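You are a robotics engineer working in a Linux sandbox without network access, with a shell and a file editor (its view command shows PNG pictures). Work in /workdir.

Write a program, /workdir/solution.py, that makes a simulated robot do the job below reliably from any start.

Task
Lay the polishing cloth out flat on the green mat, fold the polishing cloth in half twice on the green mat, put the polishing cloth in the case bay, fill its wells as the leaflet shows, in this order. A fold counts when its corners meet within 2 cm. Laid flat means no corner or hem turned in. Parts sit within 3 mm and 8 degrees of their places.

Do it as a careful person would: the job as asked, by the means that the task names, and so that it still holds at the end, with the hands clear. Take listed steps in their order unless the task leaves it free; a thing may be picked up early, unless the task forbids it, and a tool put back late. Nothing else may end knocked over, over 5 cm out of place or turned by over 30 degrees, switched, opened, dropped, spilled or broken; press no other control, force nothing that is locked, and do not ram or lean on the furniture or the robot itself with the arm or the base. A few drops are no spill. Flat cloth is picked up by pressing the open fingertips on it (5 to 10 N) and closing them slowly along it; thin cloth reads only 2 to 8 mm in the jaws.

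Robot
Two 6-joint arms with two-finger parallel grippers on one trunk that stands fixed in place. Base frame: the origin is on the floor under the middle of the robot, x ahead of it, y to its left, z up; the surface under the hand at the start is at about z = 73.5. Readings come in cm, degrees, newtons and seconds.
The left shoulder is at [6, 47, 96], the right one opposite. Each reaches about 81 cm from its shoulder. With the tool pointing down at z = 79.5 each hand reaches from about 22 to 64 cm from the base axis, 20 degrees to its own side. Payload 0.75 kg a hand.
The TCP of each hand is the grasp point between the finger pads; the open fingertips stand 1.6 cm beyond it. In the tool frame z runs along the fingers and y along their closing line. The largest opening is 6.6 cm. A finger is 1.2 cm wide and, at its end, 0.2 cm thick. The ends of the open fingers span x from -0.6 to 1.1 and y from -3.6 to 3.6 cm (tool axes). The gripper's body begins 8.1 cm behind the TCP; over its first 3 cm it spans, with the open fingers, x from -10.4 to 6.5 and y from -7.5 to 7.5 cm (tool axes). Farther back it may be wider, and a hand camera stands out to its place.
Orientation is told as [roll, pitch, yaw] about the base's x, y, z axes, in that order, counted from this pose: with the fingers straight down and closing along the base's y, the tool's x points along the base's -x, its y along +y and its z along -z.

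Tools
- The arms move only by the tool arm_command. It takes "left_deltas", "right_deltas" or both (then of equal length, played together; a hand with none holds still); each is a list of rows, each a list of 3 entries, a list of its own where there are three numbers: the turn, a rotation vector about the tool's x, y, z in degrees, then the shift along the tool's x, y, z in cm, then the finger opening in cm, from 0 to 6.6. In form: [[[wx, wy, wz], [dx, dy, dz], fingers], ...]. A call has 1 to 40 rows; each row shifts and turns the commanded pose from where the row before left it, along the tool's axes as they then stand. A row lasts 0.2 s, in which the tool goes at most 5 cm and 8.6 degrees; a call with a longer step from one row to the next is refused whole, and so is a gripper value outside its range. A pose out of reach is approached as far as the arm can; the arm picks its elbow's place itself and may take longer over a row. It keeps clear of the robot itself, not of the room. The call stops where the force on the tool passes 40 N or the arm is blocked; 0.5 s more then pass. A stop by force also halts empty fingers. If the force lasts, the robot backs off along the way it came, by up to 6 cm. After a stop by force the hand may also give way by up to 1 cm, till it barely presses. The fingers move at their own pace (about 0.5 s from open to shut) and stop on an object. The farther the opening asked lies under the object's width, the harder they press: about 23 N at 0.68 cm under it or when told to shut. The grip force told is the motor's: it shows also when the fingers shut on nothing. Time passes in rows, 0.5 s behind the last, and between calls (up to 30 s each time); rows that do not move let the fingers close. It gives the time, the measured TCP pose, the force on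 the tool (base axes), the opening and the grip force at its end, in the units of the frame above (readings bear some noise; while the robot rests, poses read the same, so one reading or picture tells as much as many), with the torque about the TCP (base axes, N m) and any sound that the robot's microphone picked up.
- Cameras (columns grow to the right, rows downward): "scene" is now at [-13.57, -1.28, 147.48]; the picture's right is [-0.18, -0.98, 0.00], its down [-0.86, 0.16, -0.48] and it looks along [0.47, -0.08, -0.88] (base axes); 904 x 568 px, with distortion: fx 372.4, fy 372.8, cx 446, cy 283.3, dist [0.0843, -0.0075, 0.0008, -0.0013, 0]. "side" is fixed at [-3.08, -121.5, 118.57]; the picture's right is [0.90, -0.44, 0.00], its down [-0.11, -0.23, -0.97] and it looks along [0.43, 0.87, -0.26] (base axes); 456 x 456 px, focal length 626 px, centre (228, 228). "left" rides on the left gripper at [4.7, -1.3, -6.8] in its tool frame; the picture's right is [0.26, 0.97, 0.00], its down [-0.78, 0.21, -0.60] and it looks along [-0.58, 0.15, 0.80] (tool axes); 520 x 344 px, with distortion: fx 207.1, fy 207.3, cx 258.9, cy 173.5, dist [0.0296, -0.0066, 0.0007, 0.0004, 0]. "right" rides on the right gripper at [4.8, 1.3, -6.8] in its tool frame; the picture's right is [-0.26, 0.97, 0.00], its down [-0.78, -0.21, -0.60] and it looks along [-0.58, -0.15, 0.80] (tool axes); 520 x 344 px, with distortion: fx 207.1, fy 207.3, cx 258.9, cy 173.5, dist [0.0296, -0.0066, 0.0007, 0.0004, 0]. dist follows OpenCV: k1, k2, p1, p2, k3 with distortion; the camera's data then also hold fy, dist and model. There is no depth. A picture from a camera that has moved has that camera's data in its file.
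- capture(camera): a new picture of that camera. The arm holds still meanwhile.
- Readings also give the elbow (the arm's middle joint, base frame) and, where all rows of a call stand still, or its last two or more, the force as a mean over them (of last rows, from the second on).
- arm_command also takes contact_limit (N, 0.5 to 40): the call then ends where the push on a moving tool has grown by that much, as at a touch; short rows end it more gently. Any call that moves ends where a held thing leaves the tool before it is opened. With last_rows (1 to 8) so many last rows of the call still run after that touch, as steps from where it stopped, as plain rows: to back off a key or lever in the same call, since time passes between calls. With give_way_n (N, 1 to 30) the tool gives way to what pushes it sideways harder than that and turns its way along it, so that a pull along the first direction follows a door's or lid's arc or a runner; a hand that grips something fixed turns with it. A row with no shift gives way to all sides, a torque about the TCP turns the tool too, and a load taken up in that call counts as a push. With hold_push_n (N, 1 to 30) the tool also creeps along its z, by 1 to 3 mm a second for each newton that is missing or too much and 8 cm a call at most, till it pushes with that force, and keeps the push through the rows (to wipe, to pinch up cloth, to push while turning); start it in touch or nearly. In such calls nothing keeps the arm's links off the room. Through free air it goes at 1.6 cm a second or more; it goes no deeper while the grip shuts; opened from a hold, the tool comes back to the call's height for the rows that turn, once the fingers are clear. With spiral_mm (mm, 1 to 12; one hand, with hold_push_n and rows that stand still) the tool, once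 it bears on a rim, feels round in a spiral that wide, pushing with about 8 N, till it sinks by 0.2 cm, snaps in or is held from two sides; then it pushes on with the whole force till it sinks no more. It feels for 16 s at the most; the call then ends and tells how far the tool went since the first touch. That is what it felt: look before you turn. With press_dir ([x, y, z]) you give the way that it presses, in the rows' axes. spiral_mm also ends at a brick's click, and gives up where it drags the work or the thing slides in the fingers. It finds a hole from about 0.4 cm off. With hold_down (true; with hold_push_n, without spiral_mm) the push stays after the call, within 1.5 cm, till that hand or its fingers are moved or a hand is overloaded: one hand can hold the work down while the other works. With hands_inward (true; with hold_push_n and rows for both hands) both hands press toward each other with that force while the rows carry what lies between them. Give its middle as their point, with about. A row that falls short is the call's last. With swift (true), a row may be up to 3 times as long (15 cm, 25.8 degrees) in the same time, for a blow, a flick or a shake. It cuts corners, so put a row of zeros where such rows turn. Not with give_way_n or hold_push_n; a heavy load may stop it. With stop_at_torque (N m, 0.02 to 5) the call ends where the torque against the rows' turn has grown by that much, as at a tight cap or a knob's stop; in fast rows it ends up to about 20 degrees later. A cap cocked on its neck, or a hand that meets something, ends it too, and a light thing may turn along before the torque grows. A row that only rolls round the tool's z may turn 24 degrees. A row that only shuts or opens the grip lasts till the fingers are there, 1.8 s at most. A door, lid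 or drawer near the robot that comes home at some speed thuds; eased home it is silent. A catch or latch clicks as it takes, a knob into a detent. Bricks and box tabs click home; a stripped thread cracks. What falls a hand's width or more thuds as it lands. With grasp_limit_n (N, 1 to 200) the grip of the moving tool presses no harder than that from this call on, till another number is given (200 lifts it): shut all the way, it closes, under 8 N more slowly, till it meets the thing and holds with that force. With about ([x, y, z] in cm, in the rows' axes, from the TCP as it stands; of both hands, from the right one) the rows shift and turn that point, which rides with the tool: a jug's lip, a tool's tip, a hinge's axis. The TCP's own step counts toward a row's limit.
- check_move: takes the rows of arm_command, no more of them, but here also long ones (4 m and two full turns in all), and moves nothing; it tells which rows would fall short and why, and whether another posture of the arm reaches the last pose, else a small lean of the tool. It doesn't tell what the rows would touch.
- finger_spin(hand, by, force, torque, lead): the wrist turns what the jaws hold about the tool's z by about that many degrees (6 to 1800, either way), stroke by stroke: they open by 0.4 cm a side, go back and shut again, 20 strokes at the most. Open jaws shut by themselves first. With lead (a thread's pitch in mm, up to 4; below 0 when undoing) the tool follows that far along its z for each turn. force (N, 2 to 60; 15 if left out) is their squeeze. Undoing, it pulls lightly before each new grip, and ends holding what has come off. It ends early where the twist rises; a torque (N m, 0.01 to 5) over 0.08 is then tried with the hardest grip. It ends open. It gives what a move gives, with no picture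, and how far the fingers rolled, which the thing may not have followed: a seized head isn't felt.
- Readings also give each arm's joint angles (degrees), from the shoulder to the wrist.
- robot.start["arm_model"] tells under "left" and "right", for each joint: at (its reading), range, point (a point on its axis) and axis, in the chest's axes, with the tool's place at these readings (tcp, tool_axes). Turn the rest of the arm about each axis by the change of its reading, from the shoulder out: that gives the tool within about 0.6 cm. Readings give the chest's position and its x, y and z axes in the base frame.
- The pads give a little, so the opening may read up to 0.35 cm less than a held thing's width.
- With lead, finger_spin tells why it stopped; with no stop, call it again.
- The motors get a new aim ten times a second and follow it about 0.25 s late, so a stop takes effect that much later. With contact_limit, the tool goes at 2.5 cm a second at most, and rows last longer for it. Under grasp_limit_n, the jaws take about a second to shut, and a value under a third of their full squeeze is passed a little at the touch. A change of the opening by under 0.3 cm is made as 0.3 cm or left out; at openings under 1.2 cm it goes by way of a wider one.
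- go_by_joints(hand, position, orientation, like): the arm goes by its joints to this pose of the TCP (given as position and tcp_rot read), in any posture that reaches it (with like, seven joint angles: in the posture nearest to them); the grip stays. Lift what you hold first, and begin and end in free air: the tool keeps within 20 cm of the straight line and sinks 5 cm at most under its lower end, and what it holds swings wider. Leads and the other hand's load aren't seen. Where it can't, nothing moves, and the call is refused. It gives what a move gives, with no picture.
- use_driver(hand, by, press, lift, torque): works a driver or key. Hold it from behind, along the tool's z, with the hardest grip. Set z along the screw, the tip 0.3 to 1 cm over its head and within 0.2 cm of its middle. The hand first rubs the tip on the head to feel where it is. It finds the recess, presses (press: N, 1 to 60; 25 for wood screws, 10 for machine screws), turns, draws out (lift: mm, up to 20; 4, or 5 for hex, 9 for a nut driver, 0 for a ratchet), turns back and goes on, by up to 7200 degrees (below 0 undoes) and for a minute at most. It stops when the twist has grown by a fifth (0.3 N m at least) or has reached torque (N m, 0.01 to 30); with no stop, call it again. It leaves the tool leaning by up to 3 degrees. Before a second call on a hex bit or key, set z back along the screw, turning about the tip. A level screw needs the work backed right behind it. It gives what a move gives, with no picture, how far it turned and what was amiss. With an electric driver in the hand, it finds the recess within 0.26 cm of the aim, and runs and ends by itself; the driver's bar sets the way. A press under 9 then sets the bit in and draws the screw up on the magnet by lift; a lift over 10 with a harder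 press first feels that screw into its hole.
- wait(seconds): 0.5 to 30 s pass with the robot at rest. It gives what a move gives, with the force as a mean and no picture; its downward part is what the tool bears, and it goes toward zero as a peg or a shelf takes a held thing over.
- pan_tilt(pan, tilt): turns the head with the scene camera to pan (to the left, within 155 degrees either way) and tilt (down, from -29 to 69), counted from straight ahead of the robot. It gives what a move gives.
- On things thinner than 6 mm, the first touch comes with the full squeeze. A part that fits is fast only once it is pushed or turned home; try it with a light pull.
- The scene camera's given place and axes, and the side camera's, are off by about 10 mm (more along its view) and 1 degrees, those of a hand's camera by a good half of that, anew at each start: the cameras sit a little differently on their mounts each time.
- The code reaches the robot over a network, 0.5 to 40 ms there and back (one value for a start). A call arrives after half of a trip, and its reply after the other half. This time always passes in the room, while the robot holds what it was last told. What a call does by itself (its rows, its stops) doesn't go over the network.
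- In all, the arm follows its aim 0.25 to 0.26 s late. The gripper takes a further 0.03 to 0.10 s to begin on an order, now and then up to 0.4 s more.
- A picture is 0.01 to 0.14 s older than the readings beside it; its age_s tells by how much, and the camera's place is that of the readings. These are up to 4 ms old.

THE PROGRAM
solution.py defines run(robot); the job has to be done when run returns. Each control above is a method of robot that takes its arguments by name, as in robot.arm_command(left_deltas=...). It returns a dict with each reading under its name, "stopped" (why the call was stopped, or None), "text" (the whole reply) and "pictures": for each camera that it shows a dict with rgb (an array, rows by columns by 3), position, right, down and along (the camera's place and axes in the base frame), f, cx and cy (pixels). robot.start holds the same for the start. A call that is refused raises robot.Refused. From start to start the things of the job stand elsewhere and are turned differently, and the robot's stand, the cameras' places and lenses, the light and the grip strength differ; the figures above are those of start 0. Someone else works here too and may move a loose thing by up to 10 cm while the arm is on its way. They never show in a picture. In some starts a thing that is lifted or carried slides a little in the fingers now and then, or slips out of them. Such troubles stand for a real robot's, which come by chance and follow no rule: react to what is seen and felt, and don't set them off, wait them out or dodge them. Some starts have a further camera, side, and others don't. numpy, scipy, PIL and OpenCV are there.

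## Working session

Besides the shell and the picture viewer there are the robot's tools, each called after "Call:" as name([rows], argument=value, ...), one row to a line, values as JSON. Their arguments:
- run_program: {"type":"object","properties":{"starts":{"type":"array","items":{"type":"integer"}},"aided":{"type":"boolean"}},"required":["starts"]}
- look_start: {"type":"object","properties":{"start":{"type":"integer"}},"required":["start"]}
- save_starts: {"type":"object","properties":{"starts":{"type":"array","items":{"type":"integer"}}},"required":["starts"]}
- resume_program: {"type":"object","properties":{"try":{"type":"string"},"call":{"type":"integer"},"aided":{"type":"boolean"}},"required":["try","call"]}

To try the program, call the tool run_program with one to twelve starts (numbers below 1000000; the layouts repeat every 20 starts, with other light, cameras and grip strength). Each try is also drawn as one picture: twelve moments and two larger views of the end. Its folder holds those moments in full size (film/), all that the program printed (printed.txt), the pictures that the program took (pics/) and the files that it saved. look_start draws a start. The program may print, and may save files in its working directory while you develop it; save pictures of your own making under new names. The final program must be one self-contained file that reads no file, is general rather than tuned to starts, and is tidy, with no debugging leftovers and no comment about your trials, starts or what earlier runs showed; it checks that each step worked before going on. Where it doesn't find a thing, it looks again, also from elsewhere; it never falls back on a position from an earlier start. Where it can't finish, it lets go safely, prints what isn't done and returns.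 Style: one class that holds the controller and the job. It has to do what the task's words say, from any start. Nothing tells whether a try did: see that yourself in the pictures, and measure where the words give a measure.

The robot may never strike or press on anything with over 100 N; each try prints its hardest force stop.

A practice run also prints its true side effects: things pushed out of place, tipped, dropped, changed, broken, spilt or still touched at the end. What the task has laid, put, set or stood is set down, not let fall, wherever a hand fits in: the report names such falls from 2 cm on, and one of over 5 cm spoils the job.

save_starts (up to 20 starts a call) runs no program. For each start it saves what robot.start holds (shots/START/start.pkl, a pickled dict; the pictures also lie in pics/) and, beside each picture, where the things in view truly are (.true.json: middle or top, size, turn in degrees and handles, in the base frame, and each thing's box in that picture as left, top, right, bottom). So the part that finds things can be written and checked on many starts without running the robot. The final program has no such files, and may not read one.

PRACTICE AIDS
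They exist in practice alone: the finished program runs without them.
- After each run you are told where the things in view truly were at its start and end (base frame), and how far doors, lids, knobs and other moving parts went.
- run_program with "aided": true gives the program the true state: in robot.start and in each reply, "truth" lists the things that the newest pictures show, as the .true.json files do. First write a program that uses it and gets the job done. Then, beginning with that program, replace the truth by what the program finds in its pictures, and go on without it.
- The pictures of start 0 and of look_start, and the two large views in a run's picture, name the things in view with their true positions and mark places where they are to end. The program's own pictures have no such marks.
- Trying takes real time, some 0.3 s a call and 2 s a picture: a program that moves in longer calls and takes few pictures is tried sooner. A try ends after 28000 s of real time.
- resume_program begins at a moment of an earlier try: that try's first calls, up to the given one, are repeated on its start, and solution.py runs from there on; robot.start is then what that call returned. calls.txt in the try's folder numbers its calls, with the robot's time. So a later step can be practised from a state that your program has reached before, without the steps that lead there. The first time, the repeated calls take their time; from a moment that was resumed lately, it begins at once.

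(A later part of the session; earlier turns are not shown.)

```bash
cd /workdir; cat src/40_cloth_hand.py src/45_flat.py src/50_fold.py
```

```text
    # ----------------------------------------------------- handling the cloth

    def surface(self, point):
        return MAT_Z if np.abs((point - self.mat) @ self.mat_axes)[:2].max() < MAT / 2 else TABLE_Z

    def corner_spot(self, hand, corner, inset, skew=0):
        """Where and how to pinch a corner with level fingertips, best across its middle line; or None."""
        point = corner["tip"] + toward(corner["yaw"]) * inset
        point = at_height(point, self.surface(point))
        out = self.bearing(hand, point)
        options = []
        for change in range(-180, 180, 10):
            yaw = corner["yaw"] + skew + change
            if abs(wrap(yaw - out)) > 130:
                continue
            way = np.sign(np.cos(np.radians(yaw - out)))
            for lean in range(0, 39 if way > 0 else 31, 2):
                if self.reaches(hand, point - UP * 1.2, tool_axes(yaw, lean * way)):
                    if self.clearance(point, tool_axes(yaw, lean * way)) > 0.8:
                        options.append((lean / 2 + abs(wrap(change, 180)) + abs(wrap(yaw - out)) / 20, yaw, lean * way))
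                    break
        return (point, tool_axes(*min(options)[1:])) if options else None

    def touch_down(self, spots):
        """Bring the fingertips down on {hand: (point, axes)} and press them on."""
        for height in (3.2, 2.4, 1.8, 1.3, 0.9, 0.6):
            self.steer({h: (point + UP * height, axes) for h, (point, axes) in spots.items()})
        free = {h: self.reading[h + "_ft_force"][2] for h in spots}
        sink = {h: self.pose(h)[0][2] - point[2] + 0.35 for h, (point, _) in spots.items()}
        for _ in range(4):
            self.play(self.route([{h: (self.aim(h)[0] - UP * sink[h], self.aim(h)[1], None) for h in spots}], 0.6))
            sink = {h: 0.3 * (self.reading[h + "_ft_force"][2] - free[h] < 6) for h in spots}
            if not any(sink.values()):
                break

    def holds_cloth(self, hand):
        return self.opening[hand] == 0 and self.reading[hand + "_opening"] > 0.06

    def pinch(self, spots):
        """Press the open fingers on {hand: (point, axes)}, shut them and lift a little; True if all hold."""
        self.touch_down(spots)
        self.grip({h: [0, 0] for h in spots})
        self.play(self.route([{h: (point + UP * 2.6, axes, 0) for h, (point, axes) in spots.items()}], 0.8))
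        self.grip({h: [0] for h in spots})
        self.trace("pinch", spots)
        return all(self.holds_cloth(h) for h in spots)

    def take_corners(self, corners, inset=1.1):
        """Pinch {hand: corner} and lift them a little; False if one cannot be had."""
        corners = dict(corners)
        for more, skew in ((0, 0), (0.3, 0), (0.5, 40), (0.8, -40)):
            spots = {h: self.corner_spot(h, corners[h], inset + more, skew) for h in corners if not self.holds_cloth(h)}
            if None in spots.values():
                return False
            self.approach({h: (point + UP * 4.5, axes) for h, (point, axes) in spots.items()}, OPEN)
            for h in spots:
                corners[h] = self.corner_from_hand(h, corners[h])
                spots[h] = corners[h] and self.corner_spot(h, corners[h], inset + more, skew)
                if spots[h] is None:
                    return False
                self.grip_turn[h] = yaw_of(spots[h][1]) - corners[h]["yaw"]
            self.approach({h: (point + UP * 4, axes) for h, (point, axes) in spots.items()}, 4.6 + 2 * more)
            self.pinch(spots)
            if all(self.holds_cloth(h) for h in corners):
                return True
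        return False

    def held_station(self, hand, point, inward, least=0):
        """The station at which the held corner's middle line points inward, as far as the wrist turns."""
        yaw, out = self.station(hand)[1], self.bearing(hand, point)
        return point, np.clip(yaw + wrap(inward + self.grip_turn[hand] - yaw), out - 140, out + 140), least

    def let_go(self, *hands, opening=5.5):
        """Open the fingers and lift them off the cloth."""
        self.let_go_at = [self.pose(h)[0] for h in hands if self.holds_cloth(h)]
        self.grip({h: np.minimum([2, 4, 5.5, 5.5], opening) for h in hands})
        self.play(self.route([{h: (self.aim(h)[0] + UP * 6, self.aim(h)[1], None) for h in hands}], 1.7))

    def put_down(self):
        """Lower whatever the hands still hold of the cloth toward the mat's middle, and let go."""
        holding = [h for h in HANDS if self.holds_cloth(h)]
        if len(holding) == 1 and self.pose(holding[0])[0][2] > MAT_Z + 6:
            hand = holding[0]
            self.park(*(h for h in HANDS if h != hand))
            _, yaw, _ = self.station(hand)
            self.carry([{hand: (vec(self.mat[0] - 8, self.mat[1] / 2, MAT_Z + 1), yaw, 0)}])
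        elif holding:
            self.carry([{h: (at_height(point, MAT_Z + 1), yaw, lean)
                         for h, (point, yaw, lean) in zip(holding, map(self.station, holding))}], 1.5)
        if holding:
            self.let_go(*holding)

    def hand_gap(self):
        return norm(self.pose("left")[0] - self.pose("right")[0])

    def draw_taut(self, stations_at, span, most):
        """Part the hands till the cloth between them holds them back; gives the span that it allows."""
        for span in np.arange(span, most, 0.7):
            if not self.carry([stations_at(span)], 1) or span - self.hand_gap() > 1.9:
                break
        return self.hand_gap() - 0.3

    def trace(self, tag, hands):
        pass

    # ----------------------------------------------------- laying it out flat

    def is_flat(self, sight, doubt=1.3):
        corners = [self.box_corner(sight, way) for way in (45, 135, 225, 315)]
        return (sight["area"] > 826 and self.overhang(sight) < 0.4 and abs(wrap(corners[0]["yaw"] + 135)) < 25
                and max(map(self.corner_doubt, corners)) < doubt)

    def own_doubt(self, corner):
        """Like corner_doubt, but a corner that a hand has just let go of is trusted, however it is bent."""
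        known = any(norm((corner["tip"] - point)[:2]) < 3.2 for point in self.let_go_at)
        return min(self.corner_doubt(corner), 1.0 if known else np.inf)

    def hem_to_take(self, sight):
        """Two corners that look like the ends of one hem, and the side on which the cloth lies; or None."""
        corners = [c for c in sight["corners"] if self.own_doubt(c) < 2.6]
        within = {h: [c for c in corners if self.corner_spot(h, c, 1.1)] for h in HANDS}
        options = []
        for left in within["left"]:
            for right in within["right"]:
                hem = left["tip"] - right["tip"]
                if not 22 < norm(hem) < 31.5 or abs(wrap(heading(hem) - 90)) > 75:
                    continue
                line = right["tip"] + hem * np.linspace(0.1, 0.9, 9)[:, None]
                astray = norm(line[:, None] - sight["outline"]).min(1).max()
                way = -np.sign(np.cross(hem, sight["outline"].mean(0) - right["tip"])[2])
                cost = self.own_doubt(left) + self.own_doubt(right) + astray / 2 + max(0, 27 - norm(hem)) / 3
                options.append((cost - 0.7 * way, {"left": left, "right": right}, way))
        best = min(options, key=lambda option: option[0], default=None)
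        return best[1:] if best and best[0] < 5 else None

    def draw_out(self, sight, inset=1.1, corner=None):
        """Draw the cloth across the mat by one corner, which straightens the hems that meet there."""
        goal = vec(np.clip(self.mat[0] - 13, 34, 39), np.clip(self.mat[1] - 12, -5, 4), MAT_Z)

        def cost(option):
            hand, c = option
            return (self.corner_doubt(c) + abs(wrap(heading(c["tip"] - goal) - c["yaw"])) / 100
                    + (c["tip"][0] - goal[0]) / 30 + (hand == "right"))

        options = [(h, c) for c in ([corner] if corner else sight["corners"]) for h in HANDS
                   if self.corner_spot(h, c, inset)]
        if not options:
            return
        hand, corner = min(options, key=cost)
        self.trace("draw out %s" % (corner["tip"] - self.mat), [])
        if not self.take_corners({hand: corner}, inset):
            return
        start, yaw, _ = self.station(hand)
        if norm(start - goal) < 20 or inset > 2 or hand == "right":
            top = vec(goal[0] + 8, goal[1] + (24 if hand == "left" else 10), MAT_Z + 34)
            self.carry([{hand: (start + UP * 6, yaw, 0)}, {hand: (top, yaw, 30)}])
            start = top
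        back = heading(start - goal)
        self.carry([{hand: self.held_station(hand, at_height(goal + toward(back) * gap, z), back)}
                    for gap, z in ((6, MAT_Z + 3), (2.5, MAT_Z + 0.8), (0, MAT_Z + 0.3))])
        self.trace("dragged", [hand])

    def hem_stations(self, x, y, height, span, way, least=0):
        """Both hands on a hem that lies across at x, with the cloth toward way (1 ahead, -1 behind)."""
        return {h: self.held_station(h, vec(x, y + SIDE[h] * span / 2, MAT_Z + height), -SIDE[h] * (90 - 45 * way),
                                     least) for h in HANDS}

    def laying_line(self):
        """The y at which to lay the cloth: within reach of both hands, its corners clear of the parts."""
        def cost(y):
            corner = {"tip": vec(self.mat[0] - 15.5, y - 15.5, MAT_Z), "yaw": 45}
            spot = self.corner_spot("right", corner, 1.1)
            return abs(y - 3) + (50 if spot is None else abs(wrap(yaw_of(spot[1]) - 45, 180)) / 5)

        return min(self.mat[1] + np.arange(-2, 2.6, 0.5), key=cost)

    def lay_out(self, corners, way):
        """Hang the cloth from two corners, swing its lower hem out and draw the rest flat behind it."""
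        y, height = self.laying_line(), CLOTH + 2.5
        if not self.take_corners(corners):
            return
        start, end, run = (self.mat[0] + 15, self.mat[0] - 15.5, 12) if way > 0 else (self.mat[0] - 20, self.mat[0] + 11, 9)
        while self.ways_along([self.hem_stations(start, y, height, CLOTH - 2, way)] * 2) is None:
            start -= 0.5 * way
        x = start - way * run
        lifted = {h: (point + UP * 4, yaw, lean) for h, (point, yaw, lean) in zip(HANDS, map(self.station, HANDS))}
        gap = np.clip(self.hand_gap(), 20, 24)
        if not (self.carry([lifted, self.hem_stations(x, y, CLOTH - 7, gap, way, 25)], 3.5)
                and self.carry([self.hem_stations(x, y, CLOTH + 3, 25, way, 25)], 1.4)):
            return
        span = self.draw_taut(lambda span: self.hem_stations(x, y, CLOTH + 3, span, way, 25), 25.7, 34) - 0.2
        self.trace("hang %.1f" % span, HANDS)
        if not all(self.holds_cloth(h) for h in HANDS):
            return
        span = min(span, CLOTH - 1)
        while self.ways_along([self.hem_stations(end, y, 0.3, span, way)] * 2) is None:
            end += 0.5 * way
        farthest = self.ways_along([self.hem_stations(start, y, height, CLOTH - 2, way)] * 2)[0]
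        lean = max(25, *(lean_of(axes) for _, axes, _ in farthest.values()))
        self.carry([self.hem_stations(x, y, height, span, way, lean)], 1)
        self.carry([self.hem_stations(start + (end - start) * part, y, z, span, way, lean * (1 - part))
                    for part, z in ((0, height), (0.8, 6), (0.93, 1.5), (1, 0.3))], 4.6)
        self.trace("laid", HANDS)
        if all(self.holds_cloth(h) and self.pose(h)[0][2] < MAT_Z + 3 for h in HANDS):
            self.let_go(*HANDS)

    def lay_flat(self):
        """Lay the cloth out till it is seen to lie flat on the mat; gives that sight, or None."""
        laid = 0
        for attempt in range(12):
            sight = self.see_cloth()
            if sight is None:
                return None
            if self.is_flat(sight, 1.3 if attempt < 6 else 2.2):
                return sight
            hem = self.hem_to_take(sight) if laid < 4 or sight["area"] > 760 else None
            laid = laid + 1 if hem else 0
            if hem:
                self.lay_out(*hem)
            else:
                self.draw_out(sight)
            self.put_down()
        return None

    # --------------------------------------------------------------- folding

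    def level_spot(self, hand, point, yaw, least=0, skew=0):
        """A pose on the mat with level fingertips, or None.

        It leans along its yaw as the reach needs, and turns up to skew away from the shoulder where that helps.
        """
        options = []
        for change in np.arange(0, skew + 1, 10):
            turned = yaw + change * np.sign(wrap(self.bearing(hand, point) - yaw))
            for lean in range(least, 43, 2):
                spot = at_height(point, MAT_Z + 0.1 + 0.49 * np.sin(np.radians(lean))), tool_axes(turned, lean)
                if self.reaches(hand, spot[0] - UP * 1.2, spot[1]):
                    if self.clearance(*spot, 4.8) > 0.6:
                        options.append((lean + change, spot))
                    break
        return min(options, key=lambda option: option[0])[1] if options else None

    def look_placed(self, hand):
        """A hand's picture, with the arm's error learnt anew from the mat's edges in it."""
        camera = self.look(hand)
        change, seen = self.fit_camera(camera, self.mat_edges(), (12, 5, 2), vec(0.5, 0.5, 0.4, 1.5, 1.5, 1.5))
        if np.sort(seen.reshape(4, -1).sum(1))[1] >= 5:
            self.note_arm_error(hand, camera["read"], self.pose_behind(self.moved(camera, change)))
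        return self.mounted(camera, self.true_pose(hand, *camera["read"]))

    def edge_middle(self, camera, middle, inward, slack_ahead=0.5):
        """The middle of a full-length edge of the cloth, as this camera shows it near middle; or None.

        What the edge lacks of its length lies in waves; slack_ahead is their share beyond the middle.
        """
        outline = self.cloth_outline(camera)
        if outline is None:
            return None
        along = np.cross(UP, inward)
        along *= np.sign(along[0])
        u, v = ((outline[0][outline[1]] - middle) @ axis for axis in (along, inward))
        near = v[(abs(u) < 3) & (abs(v) < 3)]
        if len(near) < 8:
            return None
        v = v - np.median(near)
        ends = [u[(abs(u - end * CLOTH / 2) < 3) & (v > 1.2) & (v < 4.5)] for end in (1, -1)]
        if min(len(end) for end in ends) < 6:
            return None
        far, close = (np.median(end) for end in ends)
        self.trace("edge %.2f" % (far - close), [])
        slack = max(0, CLOTH + 0.2 - (far - close))
        return middle + along * ((far + close) / 2 + slack * (slack_ahead - 0.5)) + inward * np.median(near)

    def ridge_stations(self, centre, across, span, height, least=0):
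        """Both hands facing each other on a ridge that runs from right to left with the heading across."""
        return {h: self.held_station(h, at_height(centre + toward(across) * SIDE[h] * span / 2, MAT_Z + height),
                                     across + 90 + 90 * SIDE[h], least) for h in HANDS}

    def edge_near(self, camera, point, inward):
        """The point moved along inward onto the cloth's edge, as this camera shows it; or None."""
        outline = self.cloth_outline(camera, point)
        if outline is None:
            return None
        u, v = ((outline[0][outline[1]] - point) @ axis for axis in (np.cross(UP, inward), inward))
        near = v[(abs(u) < 3) & (abs(v) < 2.5)]
        return point + inward * np.median(near) if len(near) >= 8 else None

    def ridge_path(self, end, across, span, way, least):
        """The stations that hang a doubled cloth up by its ridge, swing it out and lay it, the ridge at end."""
        return [self.ridge_stations(end - toward(way) * back, across, span, height, least)
                for back, height in ((13, 17), (19, 15.5), (11, 8.3), (5, 3.5), (0, 1.2))]

    def strip_spots(self, hem, fold):
        """Where the hands take the once folded cloth: the left one at the hems, the right one near the fold."""
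        across = unit(hem - fold)
        left = self.level_spot("left", hem, heading(across), 10)
        if left is None:
            return None
        least = min(40, 2 * round(lean_of(left[1]) / 2) + 14)
        right = self.level_spot("right", fold + across * 2.1, heading(across), least, 30)
        return right and {"left": left, "right": right}

    def fold_once(self, sight):
        """Lift the flat cloth by the middles of its side hems and lay it down doubled; True if it was laid."""
        middles = {h: (self.box_corner(sight, 45 * SIDE[h])["tip"] + self.box_corner(sight, 135 * SIDE[h])["tip"]) / 2
                   for h in HANDS}
        across = unit(middles["left"] - middles["right"])
        inward = {h: -across * SIDE[h] for h in HANDS}
        self.approach({h: (p + UP * 14, self.leaning(h, p + UP * 14, heading(inward[h]))) for h, p in middles.items()}, OPEN)
        spots = {}
        for h in HANDS:
            middle = self.edge_middle(self.look_placed(h), middles[h], inward[h], 0.1)
            self.trace("middle %s %s" % (middles[h] - self.mat, middle is not None and middle - self.mat), [])
            spots[h] = None if middle is None else self.level_spot(h, middle + inward[h] * 1.1, heading(inward[h]), 0, 30)
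            if spots[h] is None:
                return False
            self.grip_turn[h] = 0
        self.approach({h: (point + UP * 4, axes) for h, (point, axes) in spots.items()}, 4.8)
        if not self.pinch(spots):
            return False
        span, centre = self.hand_gap(), (spots["left"][0] + spots["right"][0]) / 2

        def path(end, span):
            stations = self.ridge_path(end, 90, span, 180, 20)
            return stations[:-1] + [self.ridge_stations(end, 90, span, 1.0)]

        def cost(end):
            spots = self.strip_spots(end + vec(14.6, 0, 0), end - vec(0.6, 0, 0))
            if spots is None:
                return 200
            effort = lean_of(spots["left"][1]) + lean_of(spots["right"][1]) / 2 + abs(yaw_of(spots["right"][1]))
            return effort + abs(end[1] - self.mat[1]) + 40 * max(0, 1 - self.room_along(path(end, span + 0.5)))

        end = min((vec(max(self.mat[0] - 16.8, 32), self.mat[1] + y, MAT_Z) for y in np.arange(-3, 3.1)), key=cost)
        self.trace("strip at %s cost %.0f" % (end - self.mat, cost(end)), [])
        if not self.carry([self.ridge_stations(centre, heading(across), span, z) for z in (8, 17)] + path(end, span)[:1], 1.7):
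            return False
        span = self.draw_taut(lambda span: path(end, span)[0], span, span + 6)
        if not (all(self.holds_cloth(h) for h in HANDS) and self.carry(path(end, span)[1:], 3.5)):
            return False
        self.trace("laid", HANDS)
        self.let_go(*HANDS)
        return True

    def slide_back(self, hand, spot, shift):
        """Press the open fingertips on the top layer and slide it by shift."""
        point, axes = spot
        self.touch_down({hand: spot})
        start, way = self.pose(hand)[0], unit(shift)
        for _ in range(12):
            gone = at_height(self.pose(hand)[0] - start, 0)
            rest = norm(shift) - gone @ way
            if rest < 0.15:
                break
            drift = gone - way * (gone @ way)
            self.move(hand, self.aim(hand)[0] + way * np.clip(rest, 0.3, 0.8) - drift * 1.5, step=0.4)
        end = self.pose(hand)[0]
        self.trace("slid %s" % (end - start), [])
        self.play(self.route([{hand: (at_height(end, self.aim(hand)[0][2]), axes, None)},
                              {hand: (end + UP * 3.5, axes, None)}], 0.8))

    def take_strip(self, sight):
        """Pinch the once folded cloth across its middle; True if both hands hold it."""
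        hem, fold = ((self.box_corner(sight, way)["tip"] + self.box_corner(sight, -way)["tip"]) / 2 for way in (45, 135))
        across = unit(hem - fold)
        spots = self.strip_spots(hem, fold)
        if spots is None:
            return False

        def hover(left, right):
            return {h: (place, spots[h][1], 4.6) for h, place in (("left", left), ("right", right))}

        self.approach({h: place[:2] for h, place in hover(hem + UP * 12 - across * 3, fold + UP * 12 - across * 7).items()}, OPEN)
        hem = self.edge_near(self.look_placed("left"), hem, across)
        fold = self.edge_near(self.look_placed("right"), fold, across)
        if hem is None or fold is None:
            return False
        self.play(self.route([hover(hem + UP * 4.5 - across * 1.6, fold + UP * 10 - across * 7)], 3))
        self.slide_back("left", (spots["left"][0] + across * ((hem - spots["left"][0]) @ across - 1.6), spots["left"][1]),
                        -across * self.SLIDE)
        self.play(self.route([hover(hem + UP * 4, fold + UP * 4), {"left": (None, None, None)}], 3))
        hem, fold = self.edge_near(self.look("left"), hem, across), self.edge_near(self.look("right"), fold, across)
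        spots = None if hem is None or fold is None else self.strip_spots(hem - across * self.INSET, fold)
        if spots is None:
            return False
        self.grip_turn = {"left": 180, "right": 0}
        return self.pinch(spots)

    SLIDE, INSET = 1.4, 0.0

    def fold_again(self, sight):
        """Lift the once folded cloth across its middle and lay it down with the new fold toward the case."""
        if not self.take_strip(sight):
            return False
        span = self.hand_gap() - 0.2

        def path(end, across):
            return [dict(station, left=station["left"][:2] + (0,))
                    for station in self.ridge_path(end, across, span, across - 90, 25)]

        def cost(place):
            end, across = place
            square = np.array([end + toward(across) * side + toward(across + 90) * back
                               for side in (-8.7, 6.7) for back in (-0.5, 15.2)])
            if np.abs((square - self.mat) @ self.mat_axes)[:, :2].max() > MAT / 2 - 0.2:
                return np.inf
            spot = self.level_spot("right", end - toward(across), across, 0, 10)
            room = -99 if spot is None else self.room_along(path(end, across))
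            lean = 50 if room < -9 else lean_of(self.leaning("left", *path(end, across)[-1]["left"]))
            return lean / 3 + across / 10 - (end - self.mat) @ vec(0.6, 0.2, 0) + 40 * max(0, 1 - room)

        places = [(self.on_mat(x, y), across) for x in (-3.5, -2, -0.5) for y in range(-13, 3) for across in (30, 45)
                  if abs(self.mat[1] + y - 3) < 6]
        end, across = min(places, key=cost)
        self.trace("square at %s %d cost %.0f" % (end - self.mat, across, cost((end, across))), [])
        lifted = self.play(self.route([{h: (self.aim(h)[0] + UP * 14, self.aim(h)[1], None) for h in HANDS}], 1.5))
        if not (lifted and self.carry(path(end, across)[:1], 1.5) and self.carry(path(end, across)[1:], 3)):
            return False
        self.trace("laid", HANDS)
        self.let_go(*HANDS, opening=2)
        self.fold_heading = across - 90
        return True

    def stow_cloth(self, sight, bay):
        """Pinch the folded cloth's last fold and draw it over the case's rim into the bay."""
        hand = "right"
        ends = [self.box_corner(sight, self.fold_heading + way)["tip"] for way in (45, -45)]
        middle, yaw = (ends[0] + ends[1]) / 2, heading(ends[0] - ends[1])
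        inward = toward(yaw + 90)
        spot = self.level_spot(hand, middle + inward * 0.7, yaw, 0, 10)
        if spot is None:
            return False
        self.approach({hand: (middle + UP * 7, spot[1])}, OPEN)
        for bite in (2.0, 2.4, 2.8):
            middle = self.edge_near(self.look_placed(hand), middle, inward)
            spot = None if middle is None else self.level_spot(hand, middle + inward * (bite - 0.6) / 2, yaw, 0, 10)
            if spot is None:
                return False
            self.approach({hand: (spot[0] + UP * 4.5, spot[1])}, bite + 0.6)
            if self.pinch({hand: spot}):
                break
            self.approach({hand: (middle + UP * 7, spot[1])}, OPEN)
        else:
            return False
        self.grip_turn[hand] = yaw_of(spot[1]) - heading(inward)
        tail, stations = middle + inward * 11, []
        for x, y, z in ((4.5, 14, 4.5), (3.5, 7, 4.5), (1.5, 0, 4.5), (0.6, -4, 3), (0.4, -6, 1.8)):
            point = at_height(bay + vec(x, y, 0), MAT_Z + z)
            while self.leaning(hand, point - UP, None) is None or lean_of(self.leaning(hand, point - UP, None)) > 40:
                point = point - toward(self.bearing(hand, point)) * 0.5
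            tail = point + unit(at_height(tail - point, 0)) * 11
            stations.append({hand: self.held_station(hand, point, heading(tail - point))})
        if not self.carry(stations, 1.5):
            return False
        self.trace("laid", [hand])
        self.let_go(hand, opening=3)
        return True
```

```bash
cd /workdir; cat src/60_parts_sight.py src/70_parts.py
```

```text
    # ------------------------------------------ seeing the case and the parts

    def colour_maps(self, camera):
        """For each colour of the parts and the case, how much each pixel has it; judged against the table's wood."""
        rgb = cv2.GaussianBlur(camera["rgb"], (0, 0), 0.6)
        red, blue = self.chroma(rgb)
        light = np.log(rgb[..., 1] + 4)
        wood = (abs(red - 0.08) < 0.08) & (abs(blue + 0.23) < 0.09) & (light > 4.4)
        for values, usual in ((red, 0.08), (blue, -0.23), (light, 5.0)):
            values -= np.median(values[wood]) if wood.sum() > 500 else usual
        lit, neutral = above(light, -2.2, 0.4), above(0.27, abs(red), 0.1)
        maps = {"red": above(red + blue, 0.4, 0.3) * above(red, 0.2, 0.15),
                "green": above(-red - blue, 0.35, 0.3) * above(0.15, blue, 0.1) * above(-red, 0.2, 0.15),
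                "blue": above(blue - red, 0.6, 0.3) * above(blue, 0.2, 0.1),
                "yellow": above(-blue, 0.3, 0.3) * above(0.25, abs(red), 0.1) * above(light, -0.9, 0.3),
                "brown": above(red - blue, 0.09, 0.1) * above(-light, 0.2, 0.25) * above(0.3, abs(red), 0.1),
                "cool": above(blue - red, 0.15, 0.15) * above(blue, 0.08, 0.08) * lit,
                "dark": above(-light, 0.7, 0.5) * neutral * above(blue, -0.2, 0.1)}
        maps["slate"] = np.maximum(maps["cool"] * neutral, maps["dark"])
        maps["grey"] = maps["cool"] * neutral * above(light, -0.4, 0.3)
        maps["plain"] = np.ones_like(light)
        if camera["name"] in HANDS:
            maps["plain"] -= self.behind_fingers(camera)
        return {colour: (values * maps["plain"]).astype(np.float32) for colour, values in maps.items()}

    def likeness(self, camera, maps, name, feet, axes):
        """How well a part with these feet and axes fits the picture: about 1 where it is, 0 elsewhere."""
        bands = [band for band in PARTS[name]["bands"] if band[3]]
        view = unit(camera["at"] - feet - axes * bands[-1][1] / 2)
        end_on = (view * axes).sum(-1)
        near = unit(view - axes * end_on[:, None] + 1e-6)
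        frame = np.stack([near, np.cross(axes, near), axes * np.ones_like(near)], 1)
        side_on = np.sqrt(1 - end_on ** 2)
        total, weights = 0, 0

        def seen(colour, points):
            pixels = self.project(camera, feet[:, None] + np.array(points, float) @ frame)
            return self.sample(maps[colour], pixels).mean(1), self.sample(maps["plain"], pixels).mean(1)

        def ring(radius, z, angles):
            return [toward(angle) * radius + UP * z for angle in angles]

        for low, high, radius, colour in bands:
            heights = low + (high - low) * vec(0.2, 0.5, 0.8)
            patches = [([p for z in heights for p in ring(radius, z, (-55, -15, 15, 55))],
                        [p for z in heights for p in ring(radius + 0.35, z, (-90, 90))], (high - low) * side_on)]
            if high == bands[-1][1]:
                patches.append((ring(radius - 0.2, high, range(0, 360, 30)) + ring(radius / 2, high, range(0, 360, 90)),
                                ring(radius + 0.35, high, range(90, 271, 20)), 1.6 * radius * np.maximum(end_on, 0)))
            if low == 0:
                patches.append((ring(radius, 0.25, (-45, -15, 15, 45)), ring(radius + 0.4, -0.1, (-45, -15, 15, 45)), 0.6))
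            for inside, outside, size in patches:
                (match, shown), (spill, _) = seen(colour, inside), seen(colour, outside)
                weight = size * (2 if high == bands[-1][1] else 1)
                total, weights = total + weight * (match - spill * shown), weights + weight * (0.3 + 0.7 * shown)
        return total / weights

    def search_part(self, camera, maps, name, feet, axis=UP):
        """The likeliest of these feet, refined, and its likeness."""
        for step in (0.25, 0.06, None):
            scores = self.likeness(camera, maps, name, feet, axis)
            foot = feet[scores > scores.max() - 0.01].mean(0) if step is None else feet[scores.argmax()]
            if step:
                feet = foot + grid(5 * step, 5 * step, step)
        return foot, scores.max()

    def in_case(self, x, y, z=CASE_Z):
        return at_height(self.case + self.case_axes @ vec(x, y, 0), z)

    def search_case(self, camera, maps, centres, yaws):
        """The likeliest of these places of the case by its grey block of wells: (likeness, centre, yaw)."""
        wells = np.array([part["well"] for part in PARTS.values()])
        block = vec(0, -9.8, 0) + grid(9.45, 4.65, 1.55)
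        block = block[(norm(block[:, None, :2] - wells[:, :2]) - wells[:, 2]).min(1) > 0.35]
        around = vec(0, -9.8, 0) + grid(10.8, 6, 1.2)
        around = around[(around[:, 0] > 10.5) | (abs(around[:, 1] + 9.8) > 5.5)]
        holes = np.array([vec(x, y, 0) + toward(angle) * radius / 2 for x, y, radius in wells for angle in (0, 120, 240)])
        options = []
        for yaw in yaws:
            grey = [self.sample(maps["grey"], self.project(camera, centres[:, None] + points @ turn(UP * yaw).T)).mean(1)
                    for points in (block, around, holes)]
            scores = grey[0] - 0.7 * grey[1] - 0.5 * grey[2]
            options.append((scores.max(), centres[scores > scores.max() - 0.005].mean(0), yaw))
        return max(options, key=lambda option: option[0])

    def case_edges(self, camera, focus=None):
        """The rims of the empty wells and of their block; the well of the part named as focus counts most."""
        def grey(colours):
            red, blue = self.chroma(colours)
            return (abs(red) < 0.16) & (blue > -0.1) & (blue < 0.25) & (colours[..., 1] > 50)

        def hole(inside, outside):
            return 1.0 * (grey(outside) & (outside[..., 1] > 1.2 * inside[..., 1]) & (abs(self.chroma(inside)[0]) < 0.25))

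        def near_side(inside, outside):
            return 1.0 * (grey(inside) & grey(outside) & (inside[..., 1] > 1.12 * outside[..., 1] + 4))

        def far_side(inside, outside):
            return 1.0 * (grey(inside) & (inside[..., 1] > 80) & ((inside[..., 1] > 1.2 * outside[..., 1])
                          | (self.chroma(inside)[1] - self.chroma(outside)[1] > 0.12)))

        def rim(inside, outside):
            return 1.0 * ((outside[..., 1] > 1.5 * inside[..., 1]) & (self.chroma(outside)[1] < -0.1))

        edges = []
        for name in (name for name in PARTS if name not in self.seated):
            x, y, radius = PARTS[name]["well"]
            out = np.array([toward(angle) for angle in range(0, 360, 3 if name == focus else 12)])
            edges.append((self.in_case(x, y, FLOOR_Z + WELL_DEPTH) + out * radius, np.cross(UP, out), out, hole))
        for start, end, count in (((10, -15), (10, -4.6), 14), ((10, -4.6), (-10, -4.6), 22), ((-10, -4.6), (-10, -15), 14),
                                  ((-10, -15), (10, -15), 22), ((10, -4.6), (10, 15), 14)):
            strength, z = (rim, CASE_Z + 0.2) if end[1] > 0 else (far_side, CASE_Z)
            start, end = self.in_case(*start, z), self.in_case(*end, z)
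            if (camera["at"] - start) @ unit(np.cross(end - start, UP)) > 1:
                strength = near_side
            along = np.tile(end - start, (count, 1))
            edges.append((start + along * np.linspace(0.04, 0.96, count)[:, None], along, np.cross(along, UP), strength))
        return edges

    def covered(self, camera, places):
        """The pixels that the fingers and the parts at {name: (foot, axis)} cover."""
        covered = self.behind_fingers(camera) if camera["name"] in HANDS else np.zeros(camera["rgb"].shape[:2], np.uint8)
        for name, (foot, axis) in places.items():
            across = unit(np.cross(axis, vec(1, 0.1, 0.2)))
            ring = np.array([turn(axis * angle) @ across for angle in range(0, 360, 30)])
            for low, high, radius, _ in PARTS[name]["bands"]:
                points = np.concatenate([foot + axis * z + ring * (radius + 0.08) for z in (low, high)])
                if name in self.seated:
                    points[:, 2] = np.maximum(points[:, 2], CASE_Z)
                if ((points - camera["at"]) @ camera["axes"][:, 2]).min() > 1:
                    pixels = np.clip(self.project(camera, points), -999, 1999).astype(np.int32)
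                    cv2.fillConvexPoly(covered, cv2.convexHull(pixels), 1)
        return covered

    def seat(self, name):
        """Where a part's foot stands in its well."""
        return self.in_case(*PARTS[name]["well"][:2], FLOOR_Z)

    def seats(self):
        return {name: (self.seat(name), UP) for name in self.seated}

    def fit_to_case(self, camera, widths, spread, held=None):
        """The change that puts the camera right by the case's edges, and how many points on them show."""
        places = self.seats()
        if held:
            point, axes = self.pose_behind(camera)
            places[held] = (point + axes @ self.held[0], axes @ self.held[1])
        plain = 1 - self.covered(camera, places)
        change, seen = self.fit_camera(dict(camera, rgb=camera["rgb"] * plain[..., None]),
                                       self.case_edges(camera, held), widths, spread)
        return change, seen.sum()

    def find_case(self, camera, maps, centres, yaws):
        """Look for the case at these places; False if it does not show."""
        likeness, centre, yaw = self.search_case(camera, maps, centres, yaws)
        if likeness < 0.3:
            return False
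        self.case, self.case_axes = centre, turn(UP * yaw)
        change, seen = self.fit_to_case(camera, (5, 3, 2), vec(3, 3, 0, 0, 0, 3))
        if seen >= 30:
            back = turn(-UP * change[5])
            self.case = at_height(camera["at"] + back @ (centre - camera["at"] - change[:3]), CASE_Z)
            self.case_axes = back @ self.case_axes
        self.trace("case %.2f seen %d %s yaw %.1f" % (likeness, seen, self.case - self.mat, rotvec(self.case_axes)[2]), [])
        return True

    def survey(self):
        """Find the case and the parts that stand on the table; False if the case does not show."""
        self.park()
        camera = self.look("scene")
        maps = self.colour_maps(camera)
        if not self.find_case(camera, maps, self.on_mat(5, -38, CASE_Z) + grid(14, 16, 0.8), range(-40, 41, 5)):
            return False
        feet = self.on_mat(-2, -34, TABLE_Z) + grid(22, 32, 0.5)
        feet = feet[(np.abs((feet - self.case) @ self.case_axes)[:, :2] > vec(10.5, 15.5)).any(1)]
        self.places = self.seats()
        for name in (name for name in PARTS if name not in self.seated):
            plain = 1 - self.covered(camera, self.places)
            foot, likeness = self.search_part(camera, {colour: m * plain for colour, m in maps.items()}, name, feet)
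            self.trace("%s %.2f %s" % (name, likeness, foot - self.mat), [])
            if likeness > 0.4:
                self.places[name] = (foot, UP)
        return True

    def fit_held(self, camera, name):
        """Find how the part sits between the fingers, from the edges of its rings; False if they do not show."""
        view = dict(camera, at=self.mount["right"][0], axes=self.mount["right"][1])
        rgb = cv2.GaussianBlur(camera["rgb"], (0, 0), 1)
        level = cv2.GaussianBlur(rgb, (0, 0), 5).mean(-1, keepdims=True) + 12
        gx, gy = (cv2.Sobel(rgb, -1, *order, scale=1 / 8) / level for order in ((1, 0), (0, 1)))
        slopes = np.stack([(gy * gy).mean(-1), -2 * (gx * gy).mean(-1), (gx * gx).mean(-1)], -1)
        foot, axis = self.held
        near = unit(np.cross(axis, np.cross(view["at"] - foot, axis)))
        frame = np.stack([near, np.cross(axis, near), axis])
        arcs = [(z, radius, angle) for z, radius, half in PARTS[name]["rings"]
                for angle in np.linspace(-half, half, 20)]
        weights = np.array([2.0 if z == 0 or half == 180 else 1 for z, _, half in PARTS[name]["rings"]]).repeat(20)
        points = foot + np.array([toward(angle) * radius + UP * z for z, radius, angle in arcs]) @ frame
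        along = np.array([toward(angle + 90) for _, _, angle in arcs]) @ frame
        u, v = unit(self.project(view, points + along * 1e-2) - self.project(view, points)).T
        change = np.zeros(4)
        for halves, counts in (((1.2, 0, 1.6, 24), (25, 1, 17, 17)), ((0.15, 0.1, 0.3, 3), (7, 5, 7, 7)),
                               ((0.05, 0.04, 0.1, 1), (5, 5, 5, 5))):
            steps = np.meshgrid(*(np.linspace(-half, half, count) for half, count in zip(halves, counts)))
            changes = change + np.stack(steps, -1).reshape(-1, 4)
            moved = points @ turn(changes[:, 3:] * vec(0, -1, 0)) + changes[:, None, :3]
            pixels = self.project(view, moved)
            slope = np.sqrt(np.abs((self.sample(slopes, pixels) * np.stack([u * u, u * v, v * v], -1)).sum(-1)))
            slope[:, :20] *= above(pixels[:, 30, 1] - pixels[:, 10, 1], 4, 2)[:, None]  # the ring over it may hide the foot
            scores = slope / (slope + 0.05) @ weights / weights.sum()
            best = (scores - 0.02 * np.minimum(norm(changes / vec(0.5, 0.2, 0.5, 2.5)), 8)).argmax()
            change = changes[best]
        self.trace("held %.2f change %s" % (scores[best], change), [])
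        if scores[best] > 0.42:
            tilt = turn(vec(0, change[3], 0))
            self.held = (tilt @ foot + change[:3], tilt @ axis)
        return scores[best] > 0.42

    def look_at_case(self, widths, spread, held=None):
        """Learn the right arm's error anew from the case in its hand's picture; False if too little of it shows."""
        camera = self.look("right")
        if held:
            self.fit_held(camera, held)
        change, seen = self.fit_to_case(camera, widths, vec(*spread), held)
        self.trace("case seen %d change %s" % (seen, change), [])
        self.last_camera = self.moved(camera, change)
        if seen >= 25:
            self.note_arm_error("right", camera["read"], self.pose_behind(self.moved(camera, change)))
        return seen >= 25

    # ------------------------------------------------------ filling the wells

    @staticmethod
    def tips_on(name, foot, axes):
        """Where the fingertips are when a tool with these axes holds a part that stands at foot."""
        return foot + UP * (PARTS[name]["grip"] + 0.8 * -axes[2, 2]) + axes[:, 2] * 0.8

    @staticmethod
    def width_of(name):
        return 2 * max(radius for _, _, radius, _ in PARTS[name]["bands"])

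    def grasp_axes(self, name, foot, lean, spare):
        """The tool's axes, with this lean, that hold the part at foot best clear of the others; or None."""
        options = []
        for change in range(-100, 101, 10):
            axes = tool_axes(self.bearing("right", foot) + change, lean)
            tips = self.tips_on(name, foot, axes)
            if all(self.reaches("right", tips + UP * z, axes) for z in (-1, 4)):
                room = self.clearance(tips, axes, self.width_of(name) + spare, [name])
                options.append((min(room, spare / 2) - abs(change) / 100, axes))
        return max(options, key=lambda option: option[0])[1] if options else None

    def part_from_hand(self, name, reach):
        """Place a part anew by the right hand's picture; False if it is not within reach of where it was."""
        camera = self.look("right")
        foot, likeness = self.search_part(camera, self.colour_maps(camera), name,
                                          self.places[name][0] + grid(reach, reach, 0.3))
        self.trace("%s seen %.2f moved %s" % (name, likeness, foot - self.places[name][0]), [])
        if likeness > 0.4:
            self.places[name] = (foot, UP)
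        return likeness > 0.4

    def take_part(self, name):
        """Grip a standing part with the lean that its well needs, and lift it; False if it is not held."""
        hand, part = "right", PARTS[name]
        lean = next((lean for lean in range(0, 46, 3) if self.grasp_axes(name, self.seat(name) + UP, lean, 1) is not None), None)
        axes = None if lean is None else self.grasp_axes(name, self.places[name][0], lean, 2)
        if axes is None:
            return False
        over = part["bands"][-1][1] - part["grip"] + 1.6
        opening = self.width_of(name) + 2

        def tips(height):
            return self.tips_on(name, self.places[name][0], axes) + UP * height

        self.approach({hand: (at_height(tips(0), TRAVEL_Z - 2), axes)}, OPEN)
        if not self.part_from_hand(name, 4):
            return False
        self.move(hand, tips(over + 0.8), axes, opening)
        self.steer({hand: (tips(over), axes)})
        if not self.part_from_hand(name, 1.5):
            return False
        for height in np.r_[np.arange(over - 0.5, 0.3, -1.1), 0.2, 0]:
            self.steer({hand: (tips(height), axes)})
        self.trace("at part, off %s" % (self.pose(hand)[0] - tips(0)), [hand])
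        self.grip({hand: [0, 0, 0]})
        point, turned = self.pose(hand)
        foot, upright = turned.T @ (self.places[name][0] - point), turned.T @ UP
        upright = unit(upright * vec(1, 0, 1))
        self.held = (foot * vec(1, 0, 1), upright)
        self.move(hand, at_height(self.aim(hand)[0], TRAVEL_Z - 3 + part["grip"]), step=2.5)
        self.trace("lifted", [hand])
        del self.places[name]
        self.lean = lean
        return self.reading[hand + "_opening"] > self.width_of(name) * 0.6

    def held_place(self):
        point, axes = self.pose("right")
        return point + axes @ self.held[0], axes @ self.held[1]

    def holding_pose(self, foot, axes):
        """The hand's pose, near these axes, that holds the part upright with its foot there."""
        axis = axes @ self.held[1]
        axes = turn(unit(np.cross(axis, UP)) * np.degrees(np.arccos(np.clip(axis[2], -1, 1)))) @ axes
        return foot - axes @ self.held[0], axes

    def hold_over(self, seat, heights, axes):
        for height in heights:
            self.steer({"right": self.holding_pose(seat + UP * (WELL_DEPTH + height), axes)})

    def lower_into(self, seat):
        """Lower the held part into its well till it meets something; gives how high over its seat it then is.

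        The joints stick and slip under small corrections but repeat a whole stroke well, so the stroke
        is rehearsed over the well till it ends at its middle, and only then carried through.
        """
        hand, mark = "right", seat + UP * (WELL_DEPTH + 0.55)
        end, axes = self.aim(hand)
        end = end + mark - self.held_place()[0]
        out = self.bearing(hand, seat)
        aside = UP * 2.4 - toward(out) * 0.9 + toward(out + 90) * 1.1

        def stroke(depth):
            self.play(self.route([{hand: (point, axes, None)} for point in
                                  (end + UP * 2, end + aside, end + aside, end + UP * 1.6, end - UP * depth)], 0.55))

        log = []
        for count in range(6):
            stroke(0)
            miss = self.held_place()[0] - mark
            log.append("%s F%.0f" % (miss.round(2), self.reading["right_ft_force"][2]))
            end = end - miss * (1 if count < 2 else 0.6)
            if norm(miss[:2]) < 0.08 and count:
                break
        free, end = self.reading[hand + "_ft_force"][2], end - toward(out) * 0.14  # the wrist trails outward
        stroke(1.1)
        for count in range(11):
            miss, push = self.held_place()[0] - seat, self.reading[hand + "_ft_force"][2] - free
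            log.append("%s F%.0f" % (miss.round(2), self.reading["right_ft_force"][2]))
            on_rim = miss[2] > WELL_DEPTH - 0.45
            if count > 4 if on_rim else push > 7:
                break
            shift = UP * np.clip((push - 4) / 12, -0.3, 0.3) - unit(at_height(miss, 0)) * 0.25 if on_rim else -UP * 0.4
            self.move(hand, self.aim(hand)[0] + shift)
        self.trace("lowered " + " ".join(log), [])
        return self.held_place()[0][2] - seat[2]

    def insert_part(self, name):
        hand, seat = "right", self.seat(name)
        axes = self.grasp_axes(name, seat + UP, self.lean, 1.2)
        point = at_height(self.holding_pose(seat, axes)[0], self.aim(hand)[0][2]) - toward(yaw_of(axes)) * 2
        self.approach({hand: (point, self.leaning(hand, point, yaw_of(axes), self.lean))}, 0)
        self.look_at_case((16, 8, 3, 2), (1, 1, 0.5, 1.2, 1.2, 1.5), name)
        self.debug(name, "high")
        for attempt in range(3):
            self.move(hand, *self.holding_pose(seat + UP * (WELL_DEPTH + 6), axes), step=2)
            self.hold_over(seat, (5, 4.5), axes)
            self.look_at_case((7, 3, 2), (0.5, 0.5, 0.15, 0.3, 0.3, 0.7), name)
            self.debug(name, "mid")
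            self.hold_over(seat, (3.3, 2.4), axes)
            self.look_at_case((3, 2), (0.2, 0.2, 0, 0, 0, 0.3), name)
            self.debug(name, "low")
            if self.lower_into(seat) < 0.8:
                break
            self.look_at_case((3, 2), (0.2, 0.2, 0, 0, 0, 0.3), name)
            self.debug(name, "stall")
        self.grip({hand: [self.reading[hand + "_opening"] + 1.3] * 2})
        start, turned = self.pose(hand)
        for height in (0.5, 1.5, 3, 5):
            self.steer({hand: (start + UP * height, turned)})
        self.move(hand, self.aim(hand)[0] + UP * 4)
        self.seated.append(name)
```

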